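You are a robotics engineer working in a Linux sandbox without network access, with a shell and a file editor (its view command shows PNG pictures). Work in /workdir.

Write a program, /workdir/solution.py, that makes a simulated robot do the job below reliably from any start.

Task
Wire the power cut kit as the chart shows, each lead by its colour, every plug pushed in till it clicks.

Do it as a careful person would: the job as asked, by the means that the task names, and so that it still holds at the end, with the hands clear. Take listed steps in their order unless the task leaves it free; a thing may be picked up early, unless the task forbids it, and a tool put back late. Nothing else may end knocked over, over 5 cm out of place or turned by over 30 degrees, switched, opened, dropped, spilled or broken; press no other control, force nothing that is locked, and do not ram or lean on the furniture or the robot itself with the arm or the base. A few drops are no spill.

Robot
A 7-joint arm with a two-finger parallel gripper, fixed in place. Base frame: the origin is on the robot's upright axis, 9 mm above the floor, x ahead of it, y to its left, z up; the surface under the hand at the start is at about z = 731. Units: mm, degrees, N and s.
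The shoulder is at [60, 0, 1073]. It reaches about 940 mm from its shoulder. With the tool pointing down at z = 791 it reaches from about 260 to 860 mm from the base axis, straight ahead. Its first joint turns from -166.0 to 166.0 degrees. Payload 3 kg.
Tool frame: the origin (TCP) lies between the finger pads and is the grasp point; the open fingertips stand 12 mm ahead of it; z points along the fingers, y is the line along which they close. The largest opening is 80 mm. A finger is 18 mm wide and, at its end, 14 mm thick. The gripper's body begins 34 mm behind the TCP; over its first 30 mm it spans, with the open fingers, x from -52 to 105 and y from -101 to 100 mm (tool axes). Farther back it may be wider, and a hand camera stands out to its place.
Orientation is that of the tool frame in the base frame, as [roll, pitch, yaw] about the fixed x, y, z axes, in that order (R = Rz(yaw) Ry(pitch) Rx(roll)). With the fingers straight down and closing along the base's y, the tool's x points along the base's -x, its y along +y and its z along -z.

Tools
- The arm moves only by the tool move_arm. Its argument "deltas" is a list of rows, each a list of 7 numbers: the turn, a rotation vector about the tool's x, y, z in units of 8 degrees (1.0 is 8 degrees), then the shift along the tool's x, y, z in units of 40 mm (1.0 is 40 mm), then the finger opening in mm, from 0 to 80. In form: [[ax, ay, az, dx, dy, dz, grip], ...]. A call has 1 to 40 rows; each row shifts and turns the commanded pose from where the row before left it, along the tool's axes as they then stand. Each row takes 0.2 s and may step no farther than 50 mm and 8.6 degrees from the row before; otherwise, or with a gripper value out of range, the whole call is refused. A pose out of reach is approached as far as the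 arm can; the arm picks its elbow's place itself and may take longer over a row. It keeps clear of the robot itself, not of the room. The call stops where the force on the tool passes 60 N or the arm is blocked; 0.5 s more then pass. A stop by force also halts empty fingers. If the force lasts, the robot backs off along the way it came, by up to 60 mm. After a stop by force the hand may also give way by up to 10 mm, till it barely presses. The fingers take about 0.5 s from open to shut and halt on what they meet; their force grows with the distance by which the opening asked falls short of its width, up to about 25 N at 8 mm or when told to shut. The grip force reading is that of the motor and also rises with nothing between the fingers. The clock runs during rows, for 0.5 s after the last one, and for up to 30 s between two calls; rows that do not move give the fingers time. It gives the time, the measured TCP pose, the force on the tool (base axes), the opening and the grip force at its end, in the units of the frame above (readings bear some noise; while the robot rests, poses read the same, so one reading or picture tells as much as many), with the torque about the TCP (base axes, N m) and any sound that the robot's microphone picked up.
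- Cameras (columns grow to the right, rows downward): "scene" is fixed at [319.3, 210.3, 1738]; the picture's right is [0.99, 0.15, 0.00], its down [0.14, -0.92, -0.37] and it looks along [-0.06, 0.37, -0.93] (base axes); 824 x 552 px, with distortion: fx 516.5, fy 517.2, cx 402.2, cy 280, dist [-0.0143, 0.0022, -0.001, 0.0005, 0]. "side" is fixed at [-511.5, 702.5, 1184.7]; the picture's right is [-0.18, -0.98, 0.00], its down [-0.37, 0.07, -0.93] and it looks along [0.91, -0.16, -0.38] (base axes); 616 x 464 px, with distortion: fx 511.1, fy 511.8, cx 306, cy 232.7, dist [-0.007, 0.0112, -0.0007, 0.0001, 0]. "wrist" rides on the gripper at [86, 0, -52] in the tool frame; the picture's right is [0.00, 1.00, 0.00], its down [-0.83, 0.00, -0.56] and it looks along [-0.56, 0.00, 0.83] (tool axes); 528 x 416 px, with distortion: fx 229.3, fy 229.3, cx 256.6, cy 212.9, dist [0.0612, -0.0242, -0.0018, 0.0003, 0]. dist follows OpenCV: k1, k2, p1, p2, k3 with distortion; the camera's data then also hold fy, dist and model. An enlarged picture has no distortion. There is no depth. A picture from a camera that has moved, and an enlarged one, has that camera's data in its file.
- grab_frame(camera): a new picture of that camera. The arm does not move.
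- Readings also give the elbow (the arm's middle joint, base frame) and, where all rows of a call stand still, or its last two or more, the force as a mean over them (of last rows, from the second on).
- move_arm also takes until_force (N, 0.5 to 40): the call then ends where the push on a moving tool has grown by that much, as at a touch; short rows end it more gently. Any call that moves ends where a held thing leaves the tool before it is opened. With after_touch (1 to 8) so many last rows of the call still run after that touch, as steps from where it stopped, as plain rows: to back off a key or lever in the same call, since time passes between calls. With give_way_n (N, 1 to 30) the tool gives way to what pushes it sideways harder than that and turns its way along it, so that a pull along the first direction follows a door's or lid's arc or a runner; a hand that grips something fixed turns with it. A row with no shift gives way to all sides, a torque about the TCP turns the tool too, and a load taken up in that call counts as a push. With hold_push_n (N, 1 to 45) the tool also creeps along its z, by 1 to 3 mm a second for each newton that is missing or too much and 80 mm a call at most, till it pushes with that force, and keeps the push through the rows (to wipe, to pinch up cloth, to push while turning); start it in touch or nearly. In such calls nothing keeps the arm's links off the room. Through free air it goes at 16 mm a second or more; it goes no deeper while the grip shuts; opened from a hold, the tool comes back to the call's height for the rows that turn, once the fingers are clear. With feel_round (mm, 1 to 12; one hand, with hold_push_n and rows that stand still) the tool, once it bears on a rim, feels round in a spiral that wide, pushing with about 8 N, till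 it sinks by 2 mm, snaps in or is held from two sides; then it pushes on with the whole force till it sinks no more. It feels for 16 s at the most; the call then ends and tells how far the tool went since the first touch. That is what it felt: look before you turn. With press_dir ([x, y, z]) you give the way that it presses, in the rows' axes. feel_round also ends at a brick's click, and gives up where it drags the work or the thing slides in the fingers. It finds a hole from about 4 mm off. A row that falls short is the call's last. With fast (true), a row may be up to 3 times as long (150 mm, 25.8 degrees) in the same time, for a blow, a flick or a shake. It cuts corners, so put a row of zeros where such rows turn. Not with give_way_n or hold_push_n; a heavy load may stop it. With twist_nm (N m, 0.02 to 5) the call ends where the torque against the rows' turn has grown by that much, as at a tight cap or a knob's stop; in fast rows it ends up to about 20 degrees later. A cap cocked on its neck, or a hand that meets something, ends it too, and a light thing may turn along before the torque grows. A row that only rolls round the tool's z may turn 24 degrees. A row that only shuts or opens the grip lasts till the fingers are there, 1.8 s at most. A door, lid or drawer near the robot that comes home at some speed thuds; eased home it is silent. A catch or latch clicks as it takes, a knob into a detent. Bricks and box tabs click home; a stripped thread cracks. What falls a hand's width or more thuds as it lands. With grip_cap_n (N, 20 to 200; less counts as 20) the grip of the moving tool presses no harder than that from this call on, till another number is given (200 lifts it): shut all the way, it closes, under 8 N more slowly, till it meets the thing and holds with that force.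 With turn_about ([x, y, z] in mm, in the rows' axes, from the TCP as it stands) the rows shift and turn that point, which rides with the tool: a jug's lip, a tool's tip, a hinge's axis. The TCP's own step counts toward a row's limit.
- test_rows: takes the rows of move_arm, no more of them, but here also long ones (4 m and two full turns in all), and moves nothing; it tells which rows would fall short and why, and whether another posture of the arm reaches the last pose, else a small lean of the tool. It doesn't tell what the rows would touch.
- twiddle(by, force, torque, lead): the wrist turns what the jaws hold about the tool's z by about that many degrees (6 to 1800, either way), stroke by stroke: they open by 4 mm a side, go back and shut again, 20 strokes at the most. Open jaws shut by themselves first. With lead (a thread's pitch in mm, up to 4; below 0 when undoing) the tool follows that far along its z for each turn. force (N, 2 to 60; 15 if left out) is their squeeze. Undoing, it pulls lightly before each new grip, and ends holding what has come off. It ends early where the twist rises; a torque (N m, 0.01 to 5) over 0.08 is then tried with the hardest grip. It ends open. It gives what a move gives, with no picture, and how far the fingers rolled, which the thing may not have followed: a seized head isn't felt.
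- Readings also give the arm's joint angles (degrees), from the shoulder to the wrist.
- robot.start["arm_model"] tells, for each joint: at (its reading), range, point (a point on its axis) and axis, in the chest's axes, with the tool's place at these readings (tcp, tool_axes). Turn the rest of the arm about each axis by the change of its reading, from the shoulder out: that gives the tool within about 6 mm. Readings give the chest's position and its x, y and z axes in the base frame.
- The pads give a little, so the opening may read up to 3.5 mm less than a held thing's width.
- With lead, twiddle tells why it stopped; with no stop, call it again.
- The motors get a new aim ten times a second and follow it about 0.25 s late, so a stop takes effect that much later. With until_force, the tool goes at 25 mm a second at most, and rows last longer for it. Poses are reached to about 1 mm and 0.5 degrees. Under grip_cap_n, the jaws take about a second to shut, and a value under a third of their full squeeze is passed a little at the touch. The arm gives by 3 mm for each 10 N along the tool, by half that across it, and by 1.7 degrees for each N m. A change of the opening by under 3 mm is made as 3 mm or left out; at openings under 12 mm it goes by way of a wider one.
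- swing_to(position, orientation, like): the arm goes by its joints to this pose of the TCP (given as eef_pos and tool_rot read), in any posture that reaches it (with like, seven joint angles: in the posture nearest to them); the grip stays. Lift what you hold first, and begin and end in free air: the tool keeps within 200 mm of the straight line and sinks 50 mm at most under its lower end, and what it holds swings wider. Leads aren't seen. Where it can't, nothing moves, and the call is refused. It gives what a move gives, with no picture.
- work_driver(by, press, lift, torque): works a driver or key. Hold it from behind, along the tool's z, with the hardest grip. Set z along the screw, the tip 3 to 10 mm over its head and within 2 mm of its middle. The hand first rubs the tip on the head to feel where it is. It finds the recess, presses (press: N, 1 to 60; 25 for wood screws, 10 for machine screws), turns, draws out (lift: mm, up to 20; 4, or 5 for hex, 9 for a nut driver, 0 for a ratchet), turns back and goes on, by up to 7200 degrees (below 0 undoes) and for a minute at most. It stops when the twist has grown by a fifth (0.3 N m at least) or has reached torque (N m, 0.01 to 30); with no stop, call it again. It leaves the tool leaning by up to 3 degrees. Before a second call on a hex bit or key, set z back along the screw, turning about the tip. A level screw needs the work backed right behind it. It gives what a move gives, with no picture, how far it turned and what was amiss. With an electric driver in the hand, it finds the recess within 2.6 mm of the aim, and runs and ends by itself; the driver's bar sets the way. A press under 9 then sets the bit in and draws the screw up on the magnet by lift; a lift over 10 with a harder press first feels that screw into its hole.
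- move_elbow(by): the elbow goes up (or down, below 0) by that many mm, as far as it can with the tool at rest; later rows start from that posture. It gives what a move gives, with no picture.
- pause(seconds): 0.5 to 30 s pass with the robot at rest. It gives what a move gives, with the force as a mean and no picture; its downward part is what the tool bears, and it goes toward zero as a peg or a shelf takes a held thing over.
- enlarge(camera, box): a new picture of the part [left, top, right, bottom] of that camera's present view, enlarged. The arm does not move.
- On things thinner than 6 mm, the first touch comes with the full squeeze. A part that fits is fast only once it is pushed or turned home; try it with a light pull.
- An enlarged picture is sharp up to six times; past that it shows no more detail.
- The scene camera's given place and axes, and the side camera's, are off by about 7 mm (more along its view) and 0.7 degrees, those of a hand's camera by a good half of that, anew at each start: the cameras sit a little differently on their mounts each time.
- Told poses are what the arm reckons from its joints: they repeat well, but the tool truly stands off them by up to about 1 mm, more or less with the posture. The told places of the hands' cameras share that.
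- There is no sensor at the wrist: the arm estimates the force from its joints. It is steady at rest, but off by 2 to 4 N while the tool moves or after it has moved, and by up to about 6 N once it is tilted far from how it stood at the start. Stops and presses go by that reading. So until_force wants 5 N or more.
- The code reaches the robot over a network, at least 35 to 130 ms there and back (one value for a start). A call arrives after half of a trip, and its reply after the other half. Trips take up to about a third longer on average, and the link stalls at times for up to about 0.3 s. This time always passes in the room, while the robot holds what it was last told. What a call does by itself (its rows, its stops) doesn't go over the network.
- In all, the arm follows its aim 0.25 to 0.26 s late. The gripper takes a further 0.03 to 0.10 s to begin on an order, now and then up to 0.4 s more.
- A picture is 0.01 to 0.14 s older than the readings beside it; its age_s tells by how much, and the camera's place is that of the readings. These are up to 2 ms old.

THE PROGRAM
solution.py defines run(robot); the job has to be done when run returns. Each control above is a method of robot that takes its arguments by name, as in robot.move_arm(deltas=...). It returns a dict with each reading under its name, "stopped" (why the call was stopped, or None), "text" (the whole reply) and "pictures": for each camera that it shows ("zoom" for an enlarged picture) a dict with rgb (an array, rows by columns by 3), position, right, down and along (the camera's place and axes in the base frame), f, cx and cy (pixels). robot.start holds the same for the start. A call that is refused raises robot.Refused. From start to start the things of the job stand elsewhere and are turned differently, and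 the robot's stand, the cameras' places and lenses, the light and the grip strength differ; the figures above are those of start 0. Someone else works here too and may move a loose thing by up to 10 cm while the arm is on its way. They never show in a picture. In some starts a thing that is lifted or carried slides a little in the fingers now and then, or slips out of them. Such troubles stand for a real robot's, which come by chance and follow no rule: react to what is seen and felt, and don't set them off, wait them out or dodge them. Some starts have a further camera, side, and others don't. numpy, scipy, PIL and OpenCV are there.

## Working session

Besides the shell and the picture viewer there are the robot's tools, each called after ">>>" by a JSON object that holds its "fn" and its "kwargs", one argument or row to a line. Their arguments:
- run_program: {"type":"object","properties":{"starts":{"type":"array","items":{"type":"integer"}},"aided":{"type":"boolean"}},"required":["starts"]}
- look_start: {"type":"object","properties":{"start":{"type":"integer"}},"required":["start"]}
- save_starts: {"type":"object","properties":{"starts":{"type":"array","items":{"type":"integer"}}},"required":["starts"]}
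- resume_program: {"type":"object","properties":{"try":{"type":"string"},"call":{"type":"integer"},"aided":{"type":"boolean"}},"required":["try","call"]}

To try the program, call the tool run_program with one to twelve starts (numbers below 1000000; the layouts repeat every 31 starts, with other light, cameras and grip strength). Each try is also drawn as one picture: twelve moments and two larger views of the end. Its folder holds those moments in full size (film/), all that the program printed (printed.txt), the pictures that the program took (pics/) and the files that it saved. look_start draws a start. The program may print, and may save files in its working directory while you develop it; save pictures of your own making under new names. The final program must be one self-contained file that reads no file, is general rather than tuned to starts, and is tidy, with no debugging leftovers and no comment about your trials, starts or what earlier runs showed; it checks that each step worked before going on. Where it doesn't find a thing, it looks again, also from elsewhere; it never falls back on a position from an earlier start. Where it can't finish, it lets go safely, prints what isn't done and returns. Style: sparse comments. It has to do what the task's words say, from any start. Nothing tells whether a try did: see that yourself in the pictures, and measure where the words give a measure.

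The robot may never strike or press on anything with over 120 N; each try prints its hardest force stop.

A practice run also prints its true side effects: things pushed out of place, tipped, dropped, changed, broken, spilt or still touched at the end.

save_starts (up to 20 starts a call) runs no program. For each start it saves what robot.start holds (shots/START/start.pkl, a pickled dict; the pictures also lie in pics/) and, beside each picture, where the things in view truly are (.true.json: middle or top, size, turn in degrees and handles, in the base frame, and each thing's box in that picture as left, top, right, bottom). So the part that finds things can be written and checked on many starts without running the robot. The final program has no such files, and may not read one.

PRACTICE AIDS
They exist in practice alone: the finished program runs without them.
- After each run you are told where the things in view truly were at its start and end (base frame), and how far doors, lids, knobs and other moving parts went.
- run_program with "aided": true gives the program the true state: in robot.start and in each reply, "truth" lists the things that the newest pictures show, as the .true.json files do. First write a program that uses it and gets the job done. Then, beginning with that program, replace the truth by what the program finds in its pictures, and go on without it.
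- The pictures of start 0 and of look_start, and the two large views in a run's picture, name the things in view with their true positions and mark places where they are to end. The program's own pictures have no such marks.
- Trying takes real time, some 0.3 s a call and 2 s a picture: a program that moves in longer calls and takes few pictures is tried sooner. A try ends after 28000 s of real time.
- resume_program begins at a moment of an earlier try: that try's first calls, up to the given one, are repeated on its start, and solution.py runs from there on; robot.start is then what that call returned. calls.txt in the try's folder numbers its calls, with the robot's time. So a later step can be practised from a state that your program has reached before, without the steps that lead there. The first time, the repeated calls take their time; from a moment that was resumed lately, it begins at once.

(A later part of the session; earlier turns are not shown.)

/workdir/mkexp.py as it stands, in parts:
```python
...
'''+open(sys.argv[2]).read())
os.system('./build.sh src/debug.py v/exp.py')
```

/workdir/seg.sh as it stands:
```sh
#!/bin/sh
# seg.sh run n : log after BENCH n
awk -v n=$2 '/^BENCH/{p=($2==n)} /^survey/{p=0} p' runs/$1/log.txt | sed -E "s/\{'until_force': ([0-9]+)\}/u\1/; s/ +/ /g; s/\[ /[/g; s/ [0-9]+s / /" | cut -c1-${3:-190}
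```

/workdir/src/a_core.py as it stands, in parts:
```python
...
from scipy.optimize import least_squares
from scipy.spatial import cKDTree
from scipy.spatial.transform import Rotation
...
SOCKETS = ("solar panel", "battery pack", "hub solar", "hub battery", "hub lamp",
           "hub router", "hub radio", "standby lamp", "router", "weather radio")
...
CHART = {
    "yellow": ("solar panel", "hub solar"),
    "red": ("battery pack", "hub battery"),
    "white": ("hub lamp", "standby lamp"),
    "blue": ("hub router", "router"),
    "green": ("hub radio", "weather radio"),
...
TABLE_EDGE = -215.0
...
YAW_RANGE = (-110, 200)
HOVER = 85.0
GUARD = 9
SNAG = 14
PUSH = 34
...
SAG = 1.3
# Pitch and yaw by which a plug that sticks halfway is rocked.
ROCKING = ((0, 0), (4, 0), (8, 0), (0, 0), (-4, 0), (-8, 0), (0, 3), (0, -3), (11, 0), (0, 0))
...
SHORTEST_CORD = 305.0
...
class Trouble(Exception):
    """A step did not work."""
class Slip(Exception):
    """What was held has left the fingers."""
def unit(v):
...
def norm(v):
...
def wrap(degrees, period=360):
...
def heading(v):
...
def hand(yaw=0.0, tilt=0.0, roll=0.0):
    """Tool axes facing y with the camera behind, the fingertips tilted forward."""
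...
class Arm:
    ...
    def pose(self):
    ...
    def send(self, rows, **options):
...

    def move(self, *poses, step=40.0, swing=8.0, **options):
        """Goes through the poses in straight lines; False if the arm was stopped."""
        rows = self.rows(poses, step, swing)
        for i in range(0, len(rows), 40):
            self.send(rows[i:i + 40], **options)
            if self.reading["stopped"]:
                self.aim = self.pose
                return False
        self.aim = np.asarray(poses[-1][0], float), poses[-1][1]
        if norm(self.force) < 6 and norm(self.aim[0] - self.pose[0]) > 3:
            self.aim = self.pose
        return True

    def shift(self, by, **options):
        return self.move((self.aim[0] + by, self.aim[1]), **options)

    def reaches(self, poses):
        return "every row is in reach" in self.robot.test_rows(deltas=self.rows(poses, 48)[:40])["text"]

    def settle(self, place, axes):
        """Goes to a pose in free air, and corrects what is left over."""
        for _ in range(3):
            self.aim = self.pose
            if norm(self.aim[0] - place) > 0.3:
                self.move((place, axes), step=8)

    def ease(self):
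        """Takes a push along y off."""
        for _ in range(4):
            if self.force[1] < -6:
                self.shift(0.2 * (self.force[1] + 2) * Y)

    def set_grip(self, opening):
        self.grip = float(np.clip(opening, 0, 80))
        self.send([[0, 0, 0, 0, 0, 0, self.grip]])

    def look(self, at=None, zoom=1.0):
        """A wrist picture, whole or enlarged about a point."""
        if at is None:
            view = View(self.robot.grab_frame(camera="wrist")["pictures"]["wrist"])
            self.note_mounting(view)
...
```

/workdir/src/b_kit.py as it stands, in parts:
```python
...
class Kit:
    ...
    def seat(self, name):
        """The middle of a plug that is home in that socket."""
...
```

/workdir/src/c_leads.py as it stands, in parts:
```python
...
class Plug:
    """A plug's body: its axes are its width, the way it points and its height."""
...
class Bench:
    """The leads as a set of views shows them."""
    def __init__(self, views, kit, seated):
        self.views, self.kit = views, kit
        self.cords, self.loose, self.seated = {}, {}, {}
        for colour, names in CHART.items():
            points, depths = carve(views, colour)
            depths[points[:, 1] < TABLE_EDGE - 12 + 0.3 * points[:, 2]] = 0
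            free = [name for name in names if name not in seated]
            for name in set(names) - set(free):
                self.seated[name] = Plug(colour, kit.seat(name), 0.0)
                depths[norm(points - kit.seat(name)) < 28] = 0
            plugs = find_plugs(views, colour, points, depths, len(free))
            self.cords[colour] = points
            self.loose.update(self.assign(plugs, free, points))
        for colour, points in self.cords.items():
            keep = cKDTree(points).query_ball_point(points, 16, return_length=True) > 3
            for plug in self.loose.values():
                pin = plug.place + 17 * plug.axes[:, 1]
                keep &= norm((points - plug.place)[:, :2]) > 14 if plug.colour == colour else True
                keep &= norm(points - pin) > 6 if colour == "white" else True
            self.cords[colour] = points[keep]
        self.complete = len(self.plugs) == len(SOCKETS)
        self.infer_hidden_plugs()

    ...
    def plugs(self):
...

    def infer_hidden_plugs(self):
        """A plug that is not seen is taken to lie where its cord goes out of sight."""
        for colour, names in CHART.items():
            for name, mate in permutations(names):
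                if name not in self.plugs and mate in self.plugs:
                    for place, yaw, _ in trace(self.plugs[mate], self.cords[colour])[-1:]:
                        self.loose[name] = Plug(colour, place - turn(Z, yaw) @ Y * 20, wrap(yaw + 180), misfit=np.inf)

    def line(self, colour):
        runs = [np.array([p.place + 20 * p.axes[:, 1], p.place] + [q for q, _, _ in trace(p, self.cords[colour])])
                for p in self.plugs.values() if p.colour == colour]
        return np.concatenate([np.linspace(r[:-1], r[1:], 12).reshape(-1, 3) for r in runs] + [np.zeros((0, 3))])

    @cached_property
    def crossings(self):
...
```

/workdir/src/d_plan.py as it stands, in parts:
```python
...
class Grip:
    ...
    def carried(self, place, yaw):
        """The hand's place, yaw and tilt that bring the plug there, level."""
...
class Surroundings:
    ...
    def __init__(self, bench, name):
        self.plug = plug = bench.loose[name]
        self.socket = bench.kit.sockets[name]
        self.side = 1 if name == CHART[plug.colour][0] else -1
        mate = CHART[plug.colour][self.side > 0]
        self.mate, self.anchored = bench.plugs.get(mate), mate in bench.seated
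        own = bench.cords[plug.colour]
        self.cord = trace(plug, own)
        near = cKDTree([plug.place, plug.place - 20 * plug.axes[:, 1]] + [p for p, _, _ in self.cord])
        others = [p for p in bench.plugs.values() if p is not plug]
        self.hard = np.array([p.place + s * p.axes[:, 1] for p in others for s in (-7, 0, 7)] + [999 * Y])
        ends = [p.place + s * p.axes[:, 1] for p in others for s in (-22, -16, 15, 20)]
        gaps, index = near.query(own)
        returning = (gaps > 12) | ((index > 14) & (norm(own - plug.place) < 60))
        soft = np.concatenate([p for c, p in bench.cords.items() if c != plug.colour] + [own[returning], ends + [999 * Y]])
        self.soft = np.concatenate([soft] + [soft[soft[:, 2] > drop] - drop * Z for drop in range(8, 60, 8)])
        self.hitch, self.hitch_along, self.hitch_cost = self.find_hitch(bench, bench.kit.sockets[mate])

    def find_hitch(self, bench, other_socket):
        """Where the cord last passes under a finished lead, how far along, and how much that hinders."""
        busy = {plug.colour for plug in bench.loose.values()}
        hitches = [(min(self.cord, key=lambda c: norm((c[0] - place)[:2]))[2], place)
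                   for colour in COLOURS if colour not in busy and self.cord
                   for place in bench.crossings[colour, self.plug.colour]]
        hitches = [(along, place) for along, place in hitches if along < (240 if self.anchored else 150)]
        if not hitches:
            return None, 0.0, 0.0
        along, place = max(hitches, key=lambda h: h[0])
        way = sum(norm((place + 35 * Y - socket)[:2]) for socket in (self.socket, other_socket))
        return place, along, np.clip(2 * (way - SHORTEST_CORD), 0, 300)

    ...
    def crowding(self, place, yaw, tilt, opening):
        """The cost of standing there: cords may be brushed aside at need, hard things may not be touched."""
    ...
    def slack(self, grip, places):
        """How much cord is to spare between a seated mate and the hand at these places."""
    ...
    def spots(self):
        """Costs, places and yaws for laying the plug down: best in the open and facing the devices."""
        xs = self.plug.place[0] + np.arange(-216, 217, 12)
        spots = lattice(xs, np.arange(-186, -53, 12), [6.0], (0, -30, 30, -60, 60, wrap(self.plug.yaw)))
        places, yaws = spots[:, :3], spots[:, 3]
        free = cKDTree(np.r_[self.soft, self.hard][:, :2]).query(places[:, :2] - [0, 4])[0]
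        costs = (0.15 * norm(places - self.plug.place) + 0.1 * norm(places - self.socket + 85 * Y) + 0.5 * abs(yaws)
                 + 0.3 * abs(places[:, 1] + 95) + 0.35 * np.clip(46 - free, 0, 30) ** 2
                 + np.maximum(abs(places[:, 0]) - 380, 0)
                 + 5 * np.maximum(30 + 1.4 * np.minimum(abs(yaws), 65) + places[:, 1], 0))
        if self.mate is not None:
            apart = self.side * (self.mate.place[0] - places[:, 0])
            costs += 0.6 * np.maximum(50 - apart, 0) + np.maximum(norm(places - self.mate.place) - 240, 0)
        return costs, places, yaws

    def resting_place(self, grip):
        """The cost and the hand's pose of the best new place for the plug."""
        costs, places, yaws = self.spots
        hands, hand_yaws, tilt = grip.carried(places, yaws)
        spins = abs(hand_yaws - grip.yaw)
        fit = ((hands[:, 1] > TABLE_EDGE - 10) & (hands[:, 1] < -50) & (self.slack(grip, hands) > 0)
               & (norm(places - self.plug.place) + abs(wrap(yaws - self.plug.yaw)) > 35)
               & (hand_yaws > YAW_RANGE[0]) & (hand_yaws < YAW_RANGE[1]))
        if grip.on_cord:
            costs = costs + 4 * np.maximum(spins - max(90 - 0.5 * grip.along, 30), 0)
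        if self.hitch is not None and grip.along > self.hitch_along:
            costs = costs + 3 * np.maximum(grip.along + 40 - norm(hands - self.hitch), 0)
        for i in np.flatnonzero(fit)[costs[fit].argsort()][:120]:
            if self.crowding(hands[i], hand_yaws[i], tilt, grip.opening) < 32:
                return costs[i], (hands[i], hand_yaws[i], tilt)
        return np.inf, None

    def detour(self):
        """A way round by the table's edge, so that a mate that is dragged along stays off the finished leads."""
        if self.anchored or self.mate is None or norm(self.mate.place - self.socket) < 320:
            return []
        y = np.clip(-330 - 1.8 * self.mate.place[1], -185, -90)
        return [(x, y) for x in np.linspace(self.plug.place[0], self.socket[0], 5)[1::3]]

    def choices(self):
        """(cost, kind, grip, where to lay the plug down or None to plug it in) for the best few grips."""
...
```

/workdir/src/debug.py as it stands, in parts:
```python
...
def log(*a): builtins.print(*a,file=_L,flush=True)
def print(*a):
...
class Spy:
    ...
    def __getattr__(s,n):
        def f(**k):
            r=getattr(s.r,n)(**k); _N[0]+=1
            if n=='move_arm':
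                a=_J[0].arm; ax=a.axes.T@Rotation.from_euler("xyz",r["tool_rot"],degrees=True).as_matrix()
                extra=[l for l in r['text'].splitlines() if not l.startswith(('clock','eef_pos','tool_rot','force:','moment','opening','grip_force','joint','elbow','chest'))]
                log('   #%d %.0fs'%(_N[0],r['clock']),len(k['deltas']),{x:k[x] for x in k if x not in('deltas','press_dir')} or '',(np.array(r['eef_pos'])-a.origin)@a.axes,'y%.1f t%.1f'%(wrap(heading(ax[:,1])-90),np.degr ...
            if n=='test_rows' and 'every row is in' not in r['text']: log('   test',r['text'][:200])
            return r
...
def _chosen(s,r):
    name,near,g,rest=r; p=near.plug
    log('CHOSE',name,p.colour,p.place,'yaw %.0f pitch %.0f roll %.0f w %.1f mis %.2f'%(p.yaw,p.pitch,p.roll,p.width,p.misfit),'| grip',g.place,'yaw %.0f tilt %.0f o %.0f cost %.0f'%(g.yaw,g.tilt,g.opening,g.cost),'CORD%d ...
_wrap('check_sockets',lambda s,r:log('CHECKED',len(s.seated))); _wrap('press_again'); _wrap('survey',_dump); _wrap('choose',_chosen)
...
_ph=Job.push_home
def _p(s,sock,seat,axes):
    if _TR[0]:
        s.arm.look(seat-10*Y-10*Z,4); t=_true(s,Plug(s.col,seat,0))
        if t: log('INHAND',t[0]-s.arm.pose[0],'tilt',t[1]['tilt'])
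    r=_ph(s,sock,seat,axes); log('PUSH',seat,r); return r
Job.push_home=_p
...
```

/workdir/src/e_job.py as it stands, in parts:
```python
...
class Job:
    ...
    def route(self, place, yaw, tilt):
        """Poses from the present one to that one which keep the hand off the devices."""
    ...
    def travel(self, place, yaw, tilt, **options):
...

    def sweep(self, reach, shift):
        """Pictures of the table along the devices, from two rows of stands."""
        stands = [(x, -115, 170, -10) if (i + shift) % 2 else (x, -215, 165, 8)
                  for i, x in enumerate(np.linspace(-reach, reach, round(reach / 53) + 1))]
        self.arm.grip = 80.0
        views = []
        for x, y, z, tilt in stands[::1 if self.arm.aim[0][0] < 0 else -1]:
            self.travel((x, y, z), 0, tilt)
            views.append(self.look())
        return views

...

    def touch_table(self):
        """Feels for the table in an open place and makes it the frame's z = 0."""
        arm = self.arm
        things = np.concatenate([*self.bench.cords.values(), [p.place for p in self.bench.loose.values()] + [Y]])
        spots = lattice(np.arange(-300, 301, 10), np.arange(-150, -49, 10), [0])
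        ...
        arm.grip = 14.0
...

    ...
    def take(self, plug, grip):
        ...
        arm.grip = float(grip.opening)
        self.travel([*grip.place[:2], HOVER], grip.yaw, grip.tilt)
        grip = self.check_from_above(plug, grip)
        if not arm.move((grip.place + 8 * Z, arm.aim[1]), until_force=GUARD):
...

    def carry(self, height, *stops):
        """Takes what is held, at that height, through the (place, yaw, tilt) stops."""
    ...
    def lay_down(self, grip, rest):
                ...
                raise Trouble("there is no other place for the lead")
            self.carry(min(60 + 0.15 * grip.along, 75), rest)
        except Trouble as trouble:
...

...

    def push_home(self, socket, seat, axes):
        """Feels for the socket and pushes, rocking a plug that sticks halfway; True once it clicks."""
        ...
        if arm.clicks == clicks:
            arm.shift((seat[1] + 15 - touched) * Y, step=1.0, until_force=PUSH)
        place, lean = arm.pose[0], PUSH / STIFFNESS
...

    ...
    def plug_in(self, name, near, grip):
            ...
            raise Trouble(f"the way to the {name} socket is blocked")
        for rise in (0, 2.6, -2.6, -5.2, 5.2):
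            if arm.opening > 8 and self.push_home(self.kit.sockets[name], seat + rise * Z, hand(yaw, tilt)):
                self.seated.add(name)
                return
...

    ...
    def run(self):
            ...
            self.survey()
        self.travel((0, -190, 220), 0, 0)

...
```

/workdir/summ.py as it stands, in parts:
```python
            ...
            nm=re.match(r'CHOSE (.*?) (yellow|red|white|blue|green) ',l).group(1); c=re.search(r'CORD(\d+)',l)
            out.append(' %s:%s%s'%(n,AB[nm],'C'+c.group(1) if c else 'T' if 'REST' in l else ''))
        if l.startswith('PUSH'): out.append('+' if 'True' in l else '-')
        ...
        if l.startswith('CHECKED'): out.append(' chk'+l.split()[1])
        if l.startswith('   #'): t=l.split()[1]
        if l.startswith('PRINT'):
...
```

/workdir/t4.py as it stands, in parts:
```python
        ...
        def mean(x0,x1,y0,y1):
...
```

View /workdir/v/a.jpg

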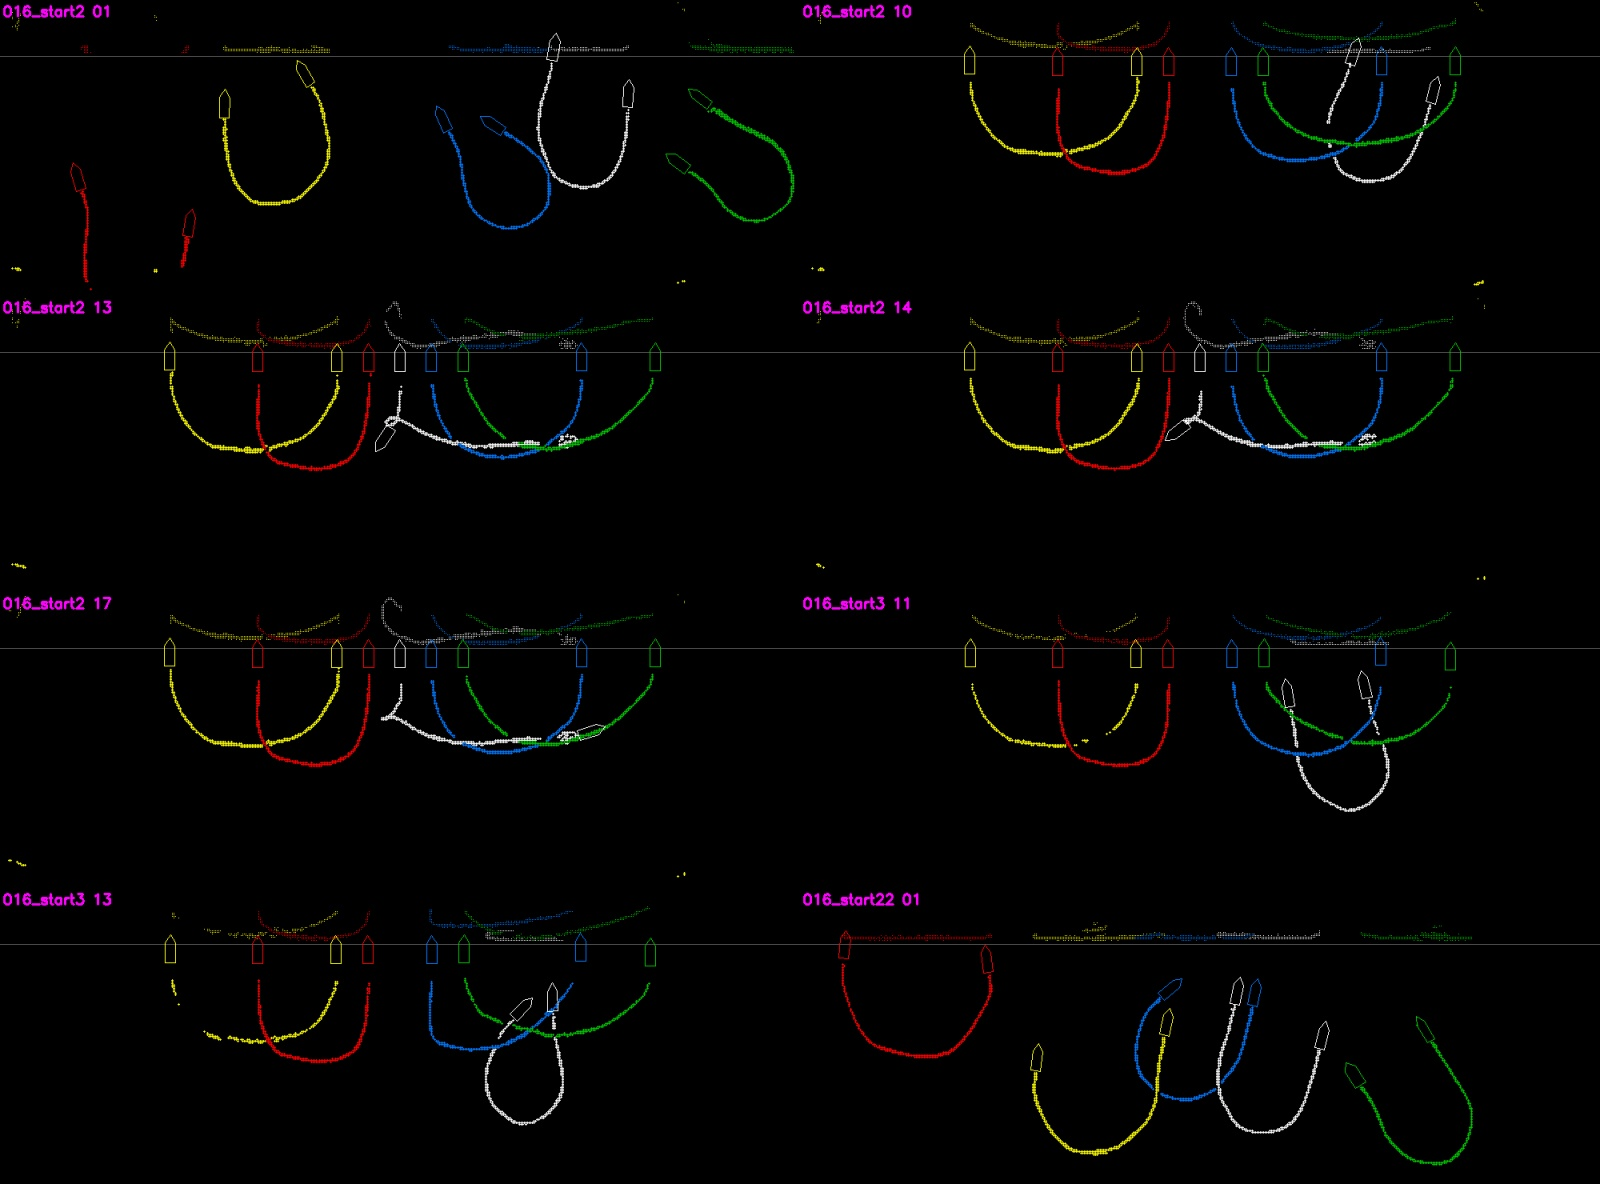

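```bash
cd /workdir && cat > ed.py <<'E'
def sub(f,a,b):
    f='/workdir/src/'+f; s=open(f).read(); assert s.count(a)==1,(f,s.count(a),a); open(f,'w').write(s.replace(a,b))
def span(f,a,b,new):
    f='/workdir/src/'+f; s=open(f).read(); i=s.index(a); j=s.index(b,i+1) if b else len(s); open(f,'w').write(s[:i]+new+s[j:])
E
python3 - <<'E'
from ed import *
sub('a_core.py',"from scipy.spatial import cKDTree","from scipy.sparse.csgraph import dijkstra\nfrom scipy.spatial import cKDTree")
span('a_core.py','    def move(self','    def ease(','''    def move(self, *poses, step=40.0, swing=8.0, **options):
        """Goes through the poses in straight lines; False if the arm was stopped or fell short."""
        rows = self.rows(poses, step, swing)
        for i in range(0, len(rows), 40):
            self.send(rows[i:i + 40], **options)
            if self.reading["stopped"] or self.fell_short:
                self.aim = self.pose
                return False
        self.aim = np.asarray(poses[-1][0], float), poses[-1][1]
        if norm(self.force) < 6 and norm(self.aim[0] - self.pose[0]) > 3:
            self.aim = self.pose
        return True

    @property
    def fell_short(self):
        return "out of reach" in self.reading["text"]

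    def shift(self, by, **options):
        return self.move((self.aim[0] + by, self.aim[1]), **options)

    def reaches(self, poses):
        """Whether the arm can follow these poses without ending at full stretch."""
        place, axes = poses[-1]
        outward = unit((place + self.origin @ self.axes) * [1, 1, 0])
        rows = self.rows(poses + [(place + 20 * outward, axes)], 48)[:40]
        return "every row is in reach" in self.robot.test_rows(deltas=rows)["text"]

    @property
    def wound_up(self):
        return abs(self.reading["joint angles"][2]) > 65

    def unwind(self):
        """Takes the twist out of the upper arm, ending at the same tool pose."""
        like = list(self.robot.start["joint angles"])
        like[0] = heading(self.reading["eef_pos"]) + 90
        like[6] = self.reading["joint angles"][6]
        try:
            self.reading = self.robot.swing_to(position=self.reading["eef_pos"],
                                               orientation=self.reading["tool_rot"], like=like)
        except self.robot.Refused:
            print("the arm could not change its posture")
        self.aim = self.pose

    def settle(self, place, axes):
        """Goes to a pose in free air, and corrects what is left over."""
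        self.move((place, axes), step=8)
        for _ in range(2):
            self.aim = (place + self.pose[0]) / 2, Rotation.from_matrix([axes, self.pose[1]]).mean().as_matrix()
            self.move((place, axes), step=8)

''')
sub('a_core.py','''# Pitch and yaw by''','''# Where to try for a socket: toward the lead's other end, and upward.
SEARCH = ((0, 0), (0.7, 2.2), (1.5, 0), (0, -2.4), (-1.5, 0.5), (0.5, -4.8), (0, 4.8), (2.8, 1), (-2.8, 1))
# Pitch and yaw by''')
span('c_leads.py','    def infer_hidden_plugs','    def line(','''    def infer_hidden_plugs(self):
        """A plug that is not seen is taken to lie at the far end of its cord."""
        for colour, names in CHART.items():
            points = self.cords[colour]
            for name, mate in permutations(names):
                if name in self.hidden and mate not in self.hidden and len(points) > 30:
                    tree = cKDTree(points)
                    far = dijkstra(tree.sparse_distance_matrix(tree, 36), indices=tree.query(self.plugs[mate].place)[1])
                    end = points[np.where(np.isfinite(far), far, 0).argmax()]
                    end, before = (points[norm(points - end) < radius].mean(0) for radius in (12, 50))
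                    way = unit((end - before) * [1, 1, 0])
                    self.loose[name] = Plug(colour, end + 16 * way, heading(way), misfit=np.inf)

''')
sub('c_leads.py','self.complete = len(self.plugs) == len(SOCKETS)','self.hidden = set(SOCKETS) - set(self.plugs)')

sub('d_plan.py','''        return place, along, np.clip(2 * (way - SHORTEST_CORD), 0, 300)''','''        return place, along, 20 + np.clip(2 * (way - SHORTEST_CORD), 0, 300)''')
sub('d_plan.py','''        self.hitch, self.hitch_along''','''        self.footprint = cKDTree(np.r_[soft, self.hard][:, :2])
        self.hitch, self.hitch_along''')
sub('d_plan.py','cKDTree(np.r_[self.soft, self.hard][:, :2]).query','self.footprint.query')
span('d_plan.py','    def resting_place(','    def detour(','''    def resting_place(self, grip):
        """The cost of the best new place for the plug, and the hand's pose there with its height on the way."""
        costs, places, yaws = self.spots
        hands, hand_yaws, tilt = grip.carried(places, yaws)
        fit = ((hands[:, 1] > TABLE_EDGE - (35 if self.anchored else 10)) & (hands[:, 1] < -50)
               & (norm(places - self.plug.place) + abs(wrap(yaws - self.plug.yaw)) > 35)
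               & (hand_yaws > YAW_RANGE[0]) & (hand_yaws < YAW_RANGE[1]) & (self.slack(grip, hands) > 0))
        heights = np.full(len(costs), min(60 + 0.15 * grip.along, 75))
        if grip.on_cord:
            costs = costs + 4 * np.maximum(abs(hand_yaws - grip.yaw) - max(90 - 0.5 * grip.along, 30), 0)
        if self.hitch is not None and grip.along > self.hitch_along:
            # A plug slides out from under other cords only if it is drawn low and straight.
            paths = np.linspace(grip.place, hands, 12)[3:, :, :2]
            open_way = self.footprint.query(paths)[0].min(0) > 15
            heights[open_way] = grip.place[2] + 5
            costs = (costs + 3 * np.maximum(grip.along + 40 - norm(hands - self.hitch), 0) + 200 * ~open_way
                     + 120 * (1 - unit(hands - grip.place) @ unit(grip.place - self.plug.place)))
        elif self.hitch is not None:
            costs = costs + 250
        for i in np.flatnonzero(fit)[costs[fit].argsort()][:120]:
            if self.crowding(hands[i], hand_yaws[i], tilt, grip.opening) < 32:
                return costs[i], (hands[i], hand_yaws[i], tilt, heights[i])
        return np.inf, None

''')

span('e_job.py','    def sweep(','    def touch_table(','''    def unwind(self):
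        if self.arm.wound_up or self.arm.fell_short:
            self.arm.shift((PARK[2] - self.arm.aim[0][2]) * Z)
            self.travel(PARK, 0, 0)
            self.arm.unwind()

    def sweep(self, reach, shift):
        """Pictures of the table along the devices, from two rows of stands."""
        stands = [(x, -115, 170, -10) if (i + shift) % 2 and abs(x) < 400 else (x, -215, 165, 8)
                  for i, x in enumerate(np.linspace(-reach, reach, round(reach / 53) + 1))]
        self.arm.grip = 80.0
        views = []
        for x, y, z, tilt in stands[::1 if self.arm.aim[0][0] < 0 else -1]:
            while abs(x) > 350 and not self.arm.reaches(self.route(np.array([x, y, z]), 0, tilt)):
                x *= 0.93
            if not self.travel((x, y, z), 0, tilt):
                self.unwind()
                self.travel((x, y, z), 0, tilt)
            views.append(self.look())
        return views

    def survey(self):
        """Looks at the leads, and from further stands if a plug has gone out of sight."""
        known = self.bench.hidden if self.bench else set()
        self.bench = Bench(self.sweep(430, 0), self.kit, self.seated)
        if self.bench.hidden - known or len(self.bench.plugs) < len(SOCKETS):
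            self.bench = Bench(self.bench.views + self.sweep(490, 1), self.kit, self.seated)
        self.unwind()

''')
sub('e_job.py','''        self.travel([*grip.place[:2], HOVER], grip.yaw, grip.tilt)
''','''        above = [*grip.place[:2], max(HOVER, grip.place[2] + 50)], grip.yaw, grip.tilt
        if not self.travel(*above) or arm.wound_up:
            self.unwind()
            if not self.travel(*above):
                raise Trouble(f"the {plug.colour} lead is out of reach")
''')
sub('e_job.py','self.carry(min(60 + 0.15 * grip.along, 75), rest)','self.carry(rest[3], rest[:3])')
sub('e_job.py','def push_home(self, socket, seat, axes):','def push_home(self, socket, seat, axes, force):')
sub('e_job.py','arm.shift((seat[1] + 15 - touched) * Y, step=1.0, until_force=PUSH)','arm.shift((seat[1] + 17 - touched) * Y, step=1.0, until_force=force)')
sub('e_job.py','''        for rise in (0, 2.6, -2.6, -5.2, 5.2):
            if arm.opening > 8 and self.push_home(self.kit.sockets[name], seat + rise * Z, hand(yaw, tilt)):
''','''        inward = X if name == CHART[grip.plug.colour][0] else -X
        for i, (across, rise) in enumerate(SEARCH):
            if arm.opening < 8:
                raise Slip("the plug slipped out of the fingers")
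            aim = seat + across * inward + rise * Z
            if self.push_home(self.kit.sockets[name], aim, hand(yaw, tilt), min(PUSH + 3 * i, 40)):
''')
sub('e_job.py','self.travel((0, -190, 220), 0, 0)','self.travel(PARK, 0, 0)')
sub('a_core.py','HOVER = 85.0\n','HOVER = 85.0\nPARK = (0.0, -230.0, 250.0)\n')
sub('debug.py','def _p(s,sock,seat,axes):','def _p(s,sock,seat,axes,force):')
sub('debug.py','_ph(s,sock,seat,axes)','_ph(s,sock,seat,axes,force)')
sub('debug.py',"'REST %s %.0f'%(rest[0],rest[1])","'REST %s %.0f H%d'%(rest[0],rest[1],rest[3])")
sub('debug.py',"            if n=='test_rows'","            if n=='swing_to': log('   #%d SWING'%_N[0],r['joint angles'],r['stopped'])\n            if n=='test_rows'")
E
sed -i "s/if l.startswith('   #'): t=l.split()\[1\]/if 'SWING' in l: out.append('~')\n        elif l.startswith('   #'): t=l.split()[1]\n        if 'out of reach' in l and out and out[-1]!='!short': out.append('!short')/; s/'C'+c.group(1) if c/('D' if re.search(r' H[123]\\\\d',l) else 'C')+c.group(1) if c/" summ.py; grep -n "D'" summ.py; ./build.sh src/debug.py; python3 t10.py 016_start2:10 016_start2:13 016_start3:11 016_start3:13 013_start22:16
```

```text
13:            out.append(' %s:%s%s'%(n,AB[nm],('D' if re.search(r' H[123]\d',l) else 'C')+c.group(1) if c else 'T' if 'REST' in l else ''))
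18:        if l.startswith('CHECKED'): out.append(' chk'+l.split()[1])
016_start2:10 1.5s base0 r>y12 b>w4 g>w27 g>b12 | wR:0+278+191C78 h34/244 wL:0+21+296C142 h125/20
016_start2:13 0.9s base0 r>y11 w>b11 b>w3 w>g12 g>w13 g>b18 | wR:0-120+259C118 h51/20
016_start3:11 1.3s base0 r>y7 b>w26 g>w24 b>g15 | wL:0+8+229C84 h66/20 wR:0+30+196C77 h59/113
016_start3:13 1.4s base0 r>y6 b>w20 w>g15 g>w7 b>g16 | wL:0+6+192C77 h43/20 wR:0+197+172C53 h35/20
013_start22:16 0.2s base0  | rL:0-120+458C144
```

```bash
cd /workdir && ls && wc -l src/*.py && cat src/a_core.py
```

```text
__pycache__
base.py
build.sh
cam.py
ed.py
exp_head.py
geo.py
maps.py
mkexp.py
mont.py
off.py
pics
pokes.py
pushes.py
runs
seg.sh
shots
solution.py
src
start0
summ.py
t1.py
t10.py
t11.py
t2.py
t3.py
t4.py
t5.py
t6.py
t7.py
t8.py
t9.py
v
  285 src/a_core.py
  223 src/b_kit.py
  248 src/c_leads.py
   19 src/collect.py
  246 src/d_plan.py
   76 src/debug.py
  283 src/e_job.py
 1380 total
"""Wires the power cut kit: five leads, each from its hub socket to its device.

Places are given in the kit's frame: the origin is on the table under the hub's middle
socket, x runs to the right along the devices' fronts, y into them and z up.
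"""
from collections import Counter
from dataclasses import dataclass, replace
from functools import cached_property
from itertools import combinations, permutations

import cv2
import numpy as np
from scipy import ndimage
from scipy.optimize import least_squares
from scipy.sparse.csgraph import dijkstra
from scipy.spatial import cKDTree
from scipy.spatial.transform import Rotation

X, Y, Z = np.eye(3)

SOCKETS = ("solar panel", "battery pack", "hub solar", "hub battery", "hub lamp",
           "hub router", "hub radio", "standby lamp", "router", "weather radio")
# Each lead's left and right socket.
CHART = {
    "yellow": ("solar panel", "hub solar"),
    "red": ("battery pack", "hub battery"),
    "white": ("hub lamp", "standby lamp"),
    "blue": ("hub router", "router"),
    "green": ("hub radio", "weather radio"),
}
COLOURS = tuple(CHART)

ROUGH_TABLE = 740.0
SOCKET_HEIGHT = 39.0
HUB_PITCH = 42.0
PAD_CORNER = np.array([8.8, 8.8, -5.0])
TABLE_EDGE = -215.0
PLUG_SIZE = (12.6, 25.0, 11.5)
TILT = 29.0
FINGER_DROP = 13.9
YAW_RANGE = (-110, 200)
HOVER = 85.0
PARK = (0.0, -230.0, 250.0)
GUARD = 9
SNAG = 14
PUSH = 34
HARDEST_PUSH = 44
STIFFNESS = 3.0
SAG = 1.3
# Where to try for a socket: toward the lead's other end, and upward.
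SEARCH = ((0, 0), (0.7, 2.2), (1.5, 0), (0, -2.4), (-1.5, 0.5), (0.5, -4.8), (0, 4.8), (2.8, 1), (-2.8, 1))
# Pitch and yaw by which a plug that sticks halfway is rocked.
ROCKING = ((0, 0), (4, 0), (8, 0), (0, 0), (-4, 0), (-8, 0), (0, 3), (0, -3), (11, 0), (0, 0))
MOST_STEPS = 40
SHORTEST_CORD = 305.0
WIDE_PLUG = 14.2


class Trouble(Exception):
    """A step did not work."""


class Slip(Exception):
    """What was held has left the fingers."""


def unit(v):
    v = np.asarray(v, float)
    return v / np.maximum(np.linalg.norm(v, axis=-1, keepdims=True), 1e-9)


def norm(v):
    return np.linalg.norm(v, axis=-1)


def turn(axis, degrees):
    return Rotation.from_rotvec(np.multiply.outer(np.radians(degrees), axis)).as_matrix()


def wrap(degrees, period=360):
    return (degrees + period / 2) % period - period / 2


def heading(v):
    return float(np.degrees(np.arctan2(-v[0], v[1])))


def hand(yaw=0.0, tilt=0.0, roll=0.0):
    """Tool axes facing y with the camera behind, the fingertips tilted forward."""
    return turn(Z, yaw) @ turn(Y, roll) @ turn(X, tilt) @ np.c_[-Y, -X, -Z]


def lattice(*steps):
    return np.stack(np.meshgrid(*steps, indexing="ij"), -1).reshape(-1, len(steps))


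def meet(place, rays, axis, level):
    """Where rays from that place meet the plane on which that coordinate equals level."""
    return place + rays * ((level - place[axis]) / (rays[..., axis, None] + 1e-9))


def sample(image, uv, outside=0.0):
    uv = np.asarray(uv, np.float32)
    flat = uv.reshape(-1, 2)
    padded = np.pad(flat, ((0, 512 - len(flat) % 512), (0, 0))).reshape(-1, 512, 2)
    got = cv2.remap(image, padded, None, cv2.INTER_LINEAR, borderValue=(outside,) * 4)
    return got.reshape(-1, *image.shape[2:])[:len(flat)].reshape(uv.shape[:-1] + image.shape[2:])


class View:
    """A picture and the place it was taken from."""

    def __init__(self, picture):
        self.rgb = picture["rgb"]
        self.told_place = np.array(picture["position"], float)
        axes = np.c_[picture["right"], picture["down"], picture["along"]]
        self.told_axes = Rotation.from_matrix(axes).as_matrix()
        self.place, self.axes = self.told_place, self.told_axes
        self.focal = np.array([picture["f"], picture.get("fy", picture["f"])], float)
        self.centre = np.array([picture["cx"], picture["cy"]], float)
        self.dist = np.array(picture.get("dist", np.zeros(5)), float)

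    def settle(self, mount, origin, axes):
        """Corrects the pose by the mount's error and puts it into the given frame."""
        self.place = (self.told_place + self.told_axes @ mount[:3] - origin) @ axes
        self.axes = axes.T @ self.told_axes @ turn(mount[3:], 1)
        return self

    def project(self, points):
        q = (np.asarray(points) - self.place) @ self.axes
        depth = np.maximum(q[..., 2], 1.0)
        x, y = q[..., 0] / depth, q[..., 1] / depth
        k1, k2, p1, p2, k3 = self.dist
        r2 = np.minimum(x * x + y * y, 2.4)
        gain = 1 + r2 * (k1 + r2 * (k2 + r2 * k3))
        u = x * gain + 2 * p1 * x * y + p2 * (r2 + 2 * x * x)
        v = y * gain + 2 * p2 * x * y + p1 * (r2 + 2 * y * y)
        return np.stack([u, v], -1) * self.focal + self.centre

    def rays(self, uv):
        uv = np.asarray(uv, float)
        plain = ((uv - self.centre) / self.focal).reshape(-1, 1, 2)
        q = cv2.undistortPoints(plain, np.eye(3), self.dist).reshape(uv.shape)
        return unit(q @ self.axes[:, :2].T + self.axes[:, 2])

    def hit(self, uv, axis, level):
        return meet(self.place, self.rays(uv), axis, level)

    def shows(self, uv, margin=0):
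        return np.all((uv >= margin) & (uv <= np.array(self.rgb.shape[1::-1]) - 1 - margin), -1)


class Arm:
    """The robot, driven in a frame of choice."""

    def __init__(self, robot):
        self.robot = robot
        self.origin, self.axes = np.zeros(3), np.eye(3)
        self.mount = np.zeros(6)
        self.grip = 80.0
        self.reading = robot.start
        self.clicks = self.pops = 0
        self.aim = self.pose
        self.wide = View(robot.start["pictures"]["wrist"])
        self.mountings = []
        self.note_mounting(self.wide)

    def note_mounting(self, view):
        axes = self.axes @ self.pose[1]
        self.mountings.append(np.c_[axes.T @ view.told_axes,
                                    (view.told_place - self.reading["eef_pos"]) @ axes])

    def camera(self, place=np.zeros(3), axes=np.eye(3), mount=None):
        """The wrist camera as it would stand with the tool at that pose."""
        mean = np.mean(self.mountings, 0)
        self.wide.told_place, self.wide.told_axes = place + axes @ mean[:, 3], axes @ mean[:, :3]
        return self.wide.settle(self.mount if mount is None else mount, np.zeros(3), np.eye(3))

    def reframe(self, origin, axes):
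        self.aim = (self.aim[0] - origin) @ axes, axes.T @ self.aim[1]
        self.origin, self.axes = self.origin + self.axes @ origin, self.axes @ axes

    @property
    def pose(self):
        axes = Rotation.from_euler("xyz", self.reading["tool_rot"], degrees=True).as_matrix()
        return (np.array(self.reading["eef_pos"]) - self.origin) @ self.axes, self.axes.T @ axes

    @property
    def force(self):
        return np.array(self.reading["force"]) @ self.axes

    @property
    def opening(self):
        return self.reading["opening"]

    def send(self, rows, **options):
        self.reading = self.robot.move_arm(deltas=rows, **options)
        sounds = " ".join(line for line in self.reading["text"].splitlines() if line.startswith("heard"))
        self.clicks += "snap" in sounds or "click" in sounds
        self.pops += sounds.count("pop")

    def rows(self, poses, step=40.0, swing=8.0):
        rows, (place, axes) = [], self.aim
        for goal, goal_axes in poses:
            spin = Rotation.from_matrix(axes.T @ goal_axes).as_rotvec(degrees=True)
            shift = np.asarray(goal, float) - place
            n = int(max(norm(shift) / step, norm(spin) / swing)) + 1
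            for i in range(n):
                local = shift @ (axes @ turn(spin, i / n))
                rows.append([float(v) for v in (*spin / n / 8, *local / n / 40, self.grip)])
            place, axes = place + shift, goal_axes
        return rows

    def move(self, *poses, step=40.0, swing=8.0, **options):
        """Goes through the poses in straight lines; False if the arm was stopped or fell short."""
        rows = self.rows(poses, step, swing)
        for i in range(0, len(rows), 40):
            self.send(rows[i:i + 40], **options)
            if self.reading["stopped"] or self.fell_short:
                self.aim = self.pose
                return False
        self.aim = np.asarray(poses[-1][0], float), poses[-1][1]
        if norm(self.force) < 6 and norm(self.aim[0] - self.pose[0]) > 3:
            self.aim = self.pose
        return True

    @property
    def fell_short(self):
        return "out of reach" in self.reading["text"]

    def shift(self, by, **options):
        return self.move((self.aim[0] + by, self.aim[1]), **options)

    def reaches(self, poses):
        """Whether the arm can follow these poses without ending at full stretch."""
        place, axes = poses[-1]
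        outward = unit((place + self.origin @ self.axes) * [1, 1, 0])
        rows = self.rows(poses + [(place + 20 * outward, axes)], 48)[:40]
        return "every row is in reach" in self.robot.test_rows(deltas=rows)["text"]

    @property
    def wound_up(self):
        return abs(self.reading["joint angles"][2]) > 65

    def unwind(self):
        """Takes the twist out of the upper arm, ending at the same tool pose."""
        like = list(self.robot.start["joint angles"])
        like[0] = heading(self.reading["eef_pos"]) + 90
        like[6] = self.reading["joint angles"][6]
        try:
            self.reading = self.robot.swing_to(position=self.reading["eef_pos"],
                                               orientation=self.reading["tool_rot"], like=like)
        except self.robot.Refused:
            print("the arm could not change its posture")
        self.aim = self.pose

    def settle(self, place, axes):
        """Goes to a pose in free air, and corrects what is left over."""
        self.move((place, axes), step=8)
        for _ in range(2):
            self.aim = (place + self.pose[0]) / 2, Rotation.from_matrix([axes, self.pose[1]]).mean().as_matrix()
            self.move((place, axes), step=8)

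    def ease(self):
        """Takes a push along y off."""
        for _ in range(4):
            if self.force[1] < -6:
                self.shift(0.2 * (self.force[1] + 2) * Y)

        self.grip = float(np.clip(opening, 0, 80))
        self.send([[0, 0, 0, 0, 0, 0, self.grip]])

    def look(self, at=None, zoom=1.0):
        """A wrist picture, whole or enlarged about a point."""
        if at is None:
            view = View(self.robot.grab_frame(camera="wrist")["pictures"]["wrist"])
            self.note_mounting(view)
        else:
            size = np.array(self.wide.rgb.shape[1::-1])
            half = size / zoom / 2
            middle = np.clip(self.camera(*self.pose).project(at), half, size - half)
            box = [int(v) for v in (*(middle - half), *(middle + half))]
            view = View(self.robot.enlarge(camera="wrist", box=box)["pictures"]["zoom"])
        return view.settle(self.mount, self.origin, self.axes)
```

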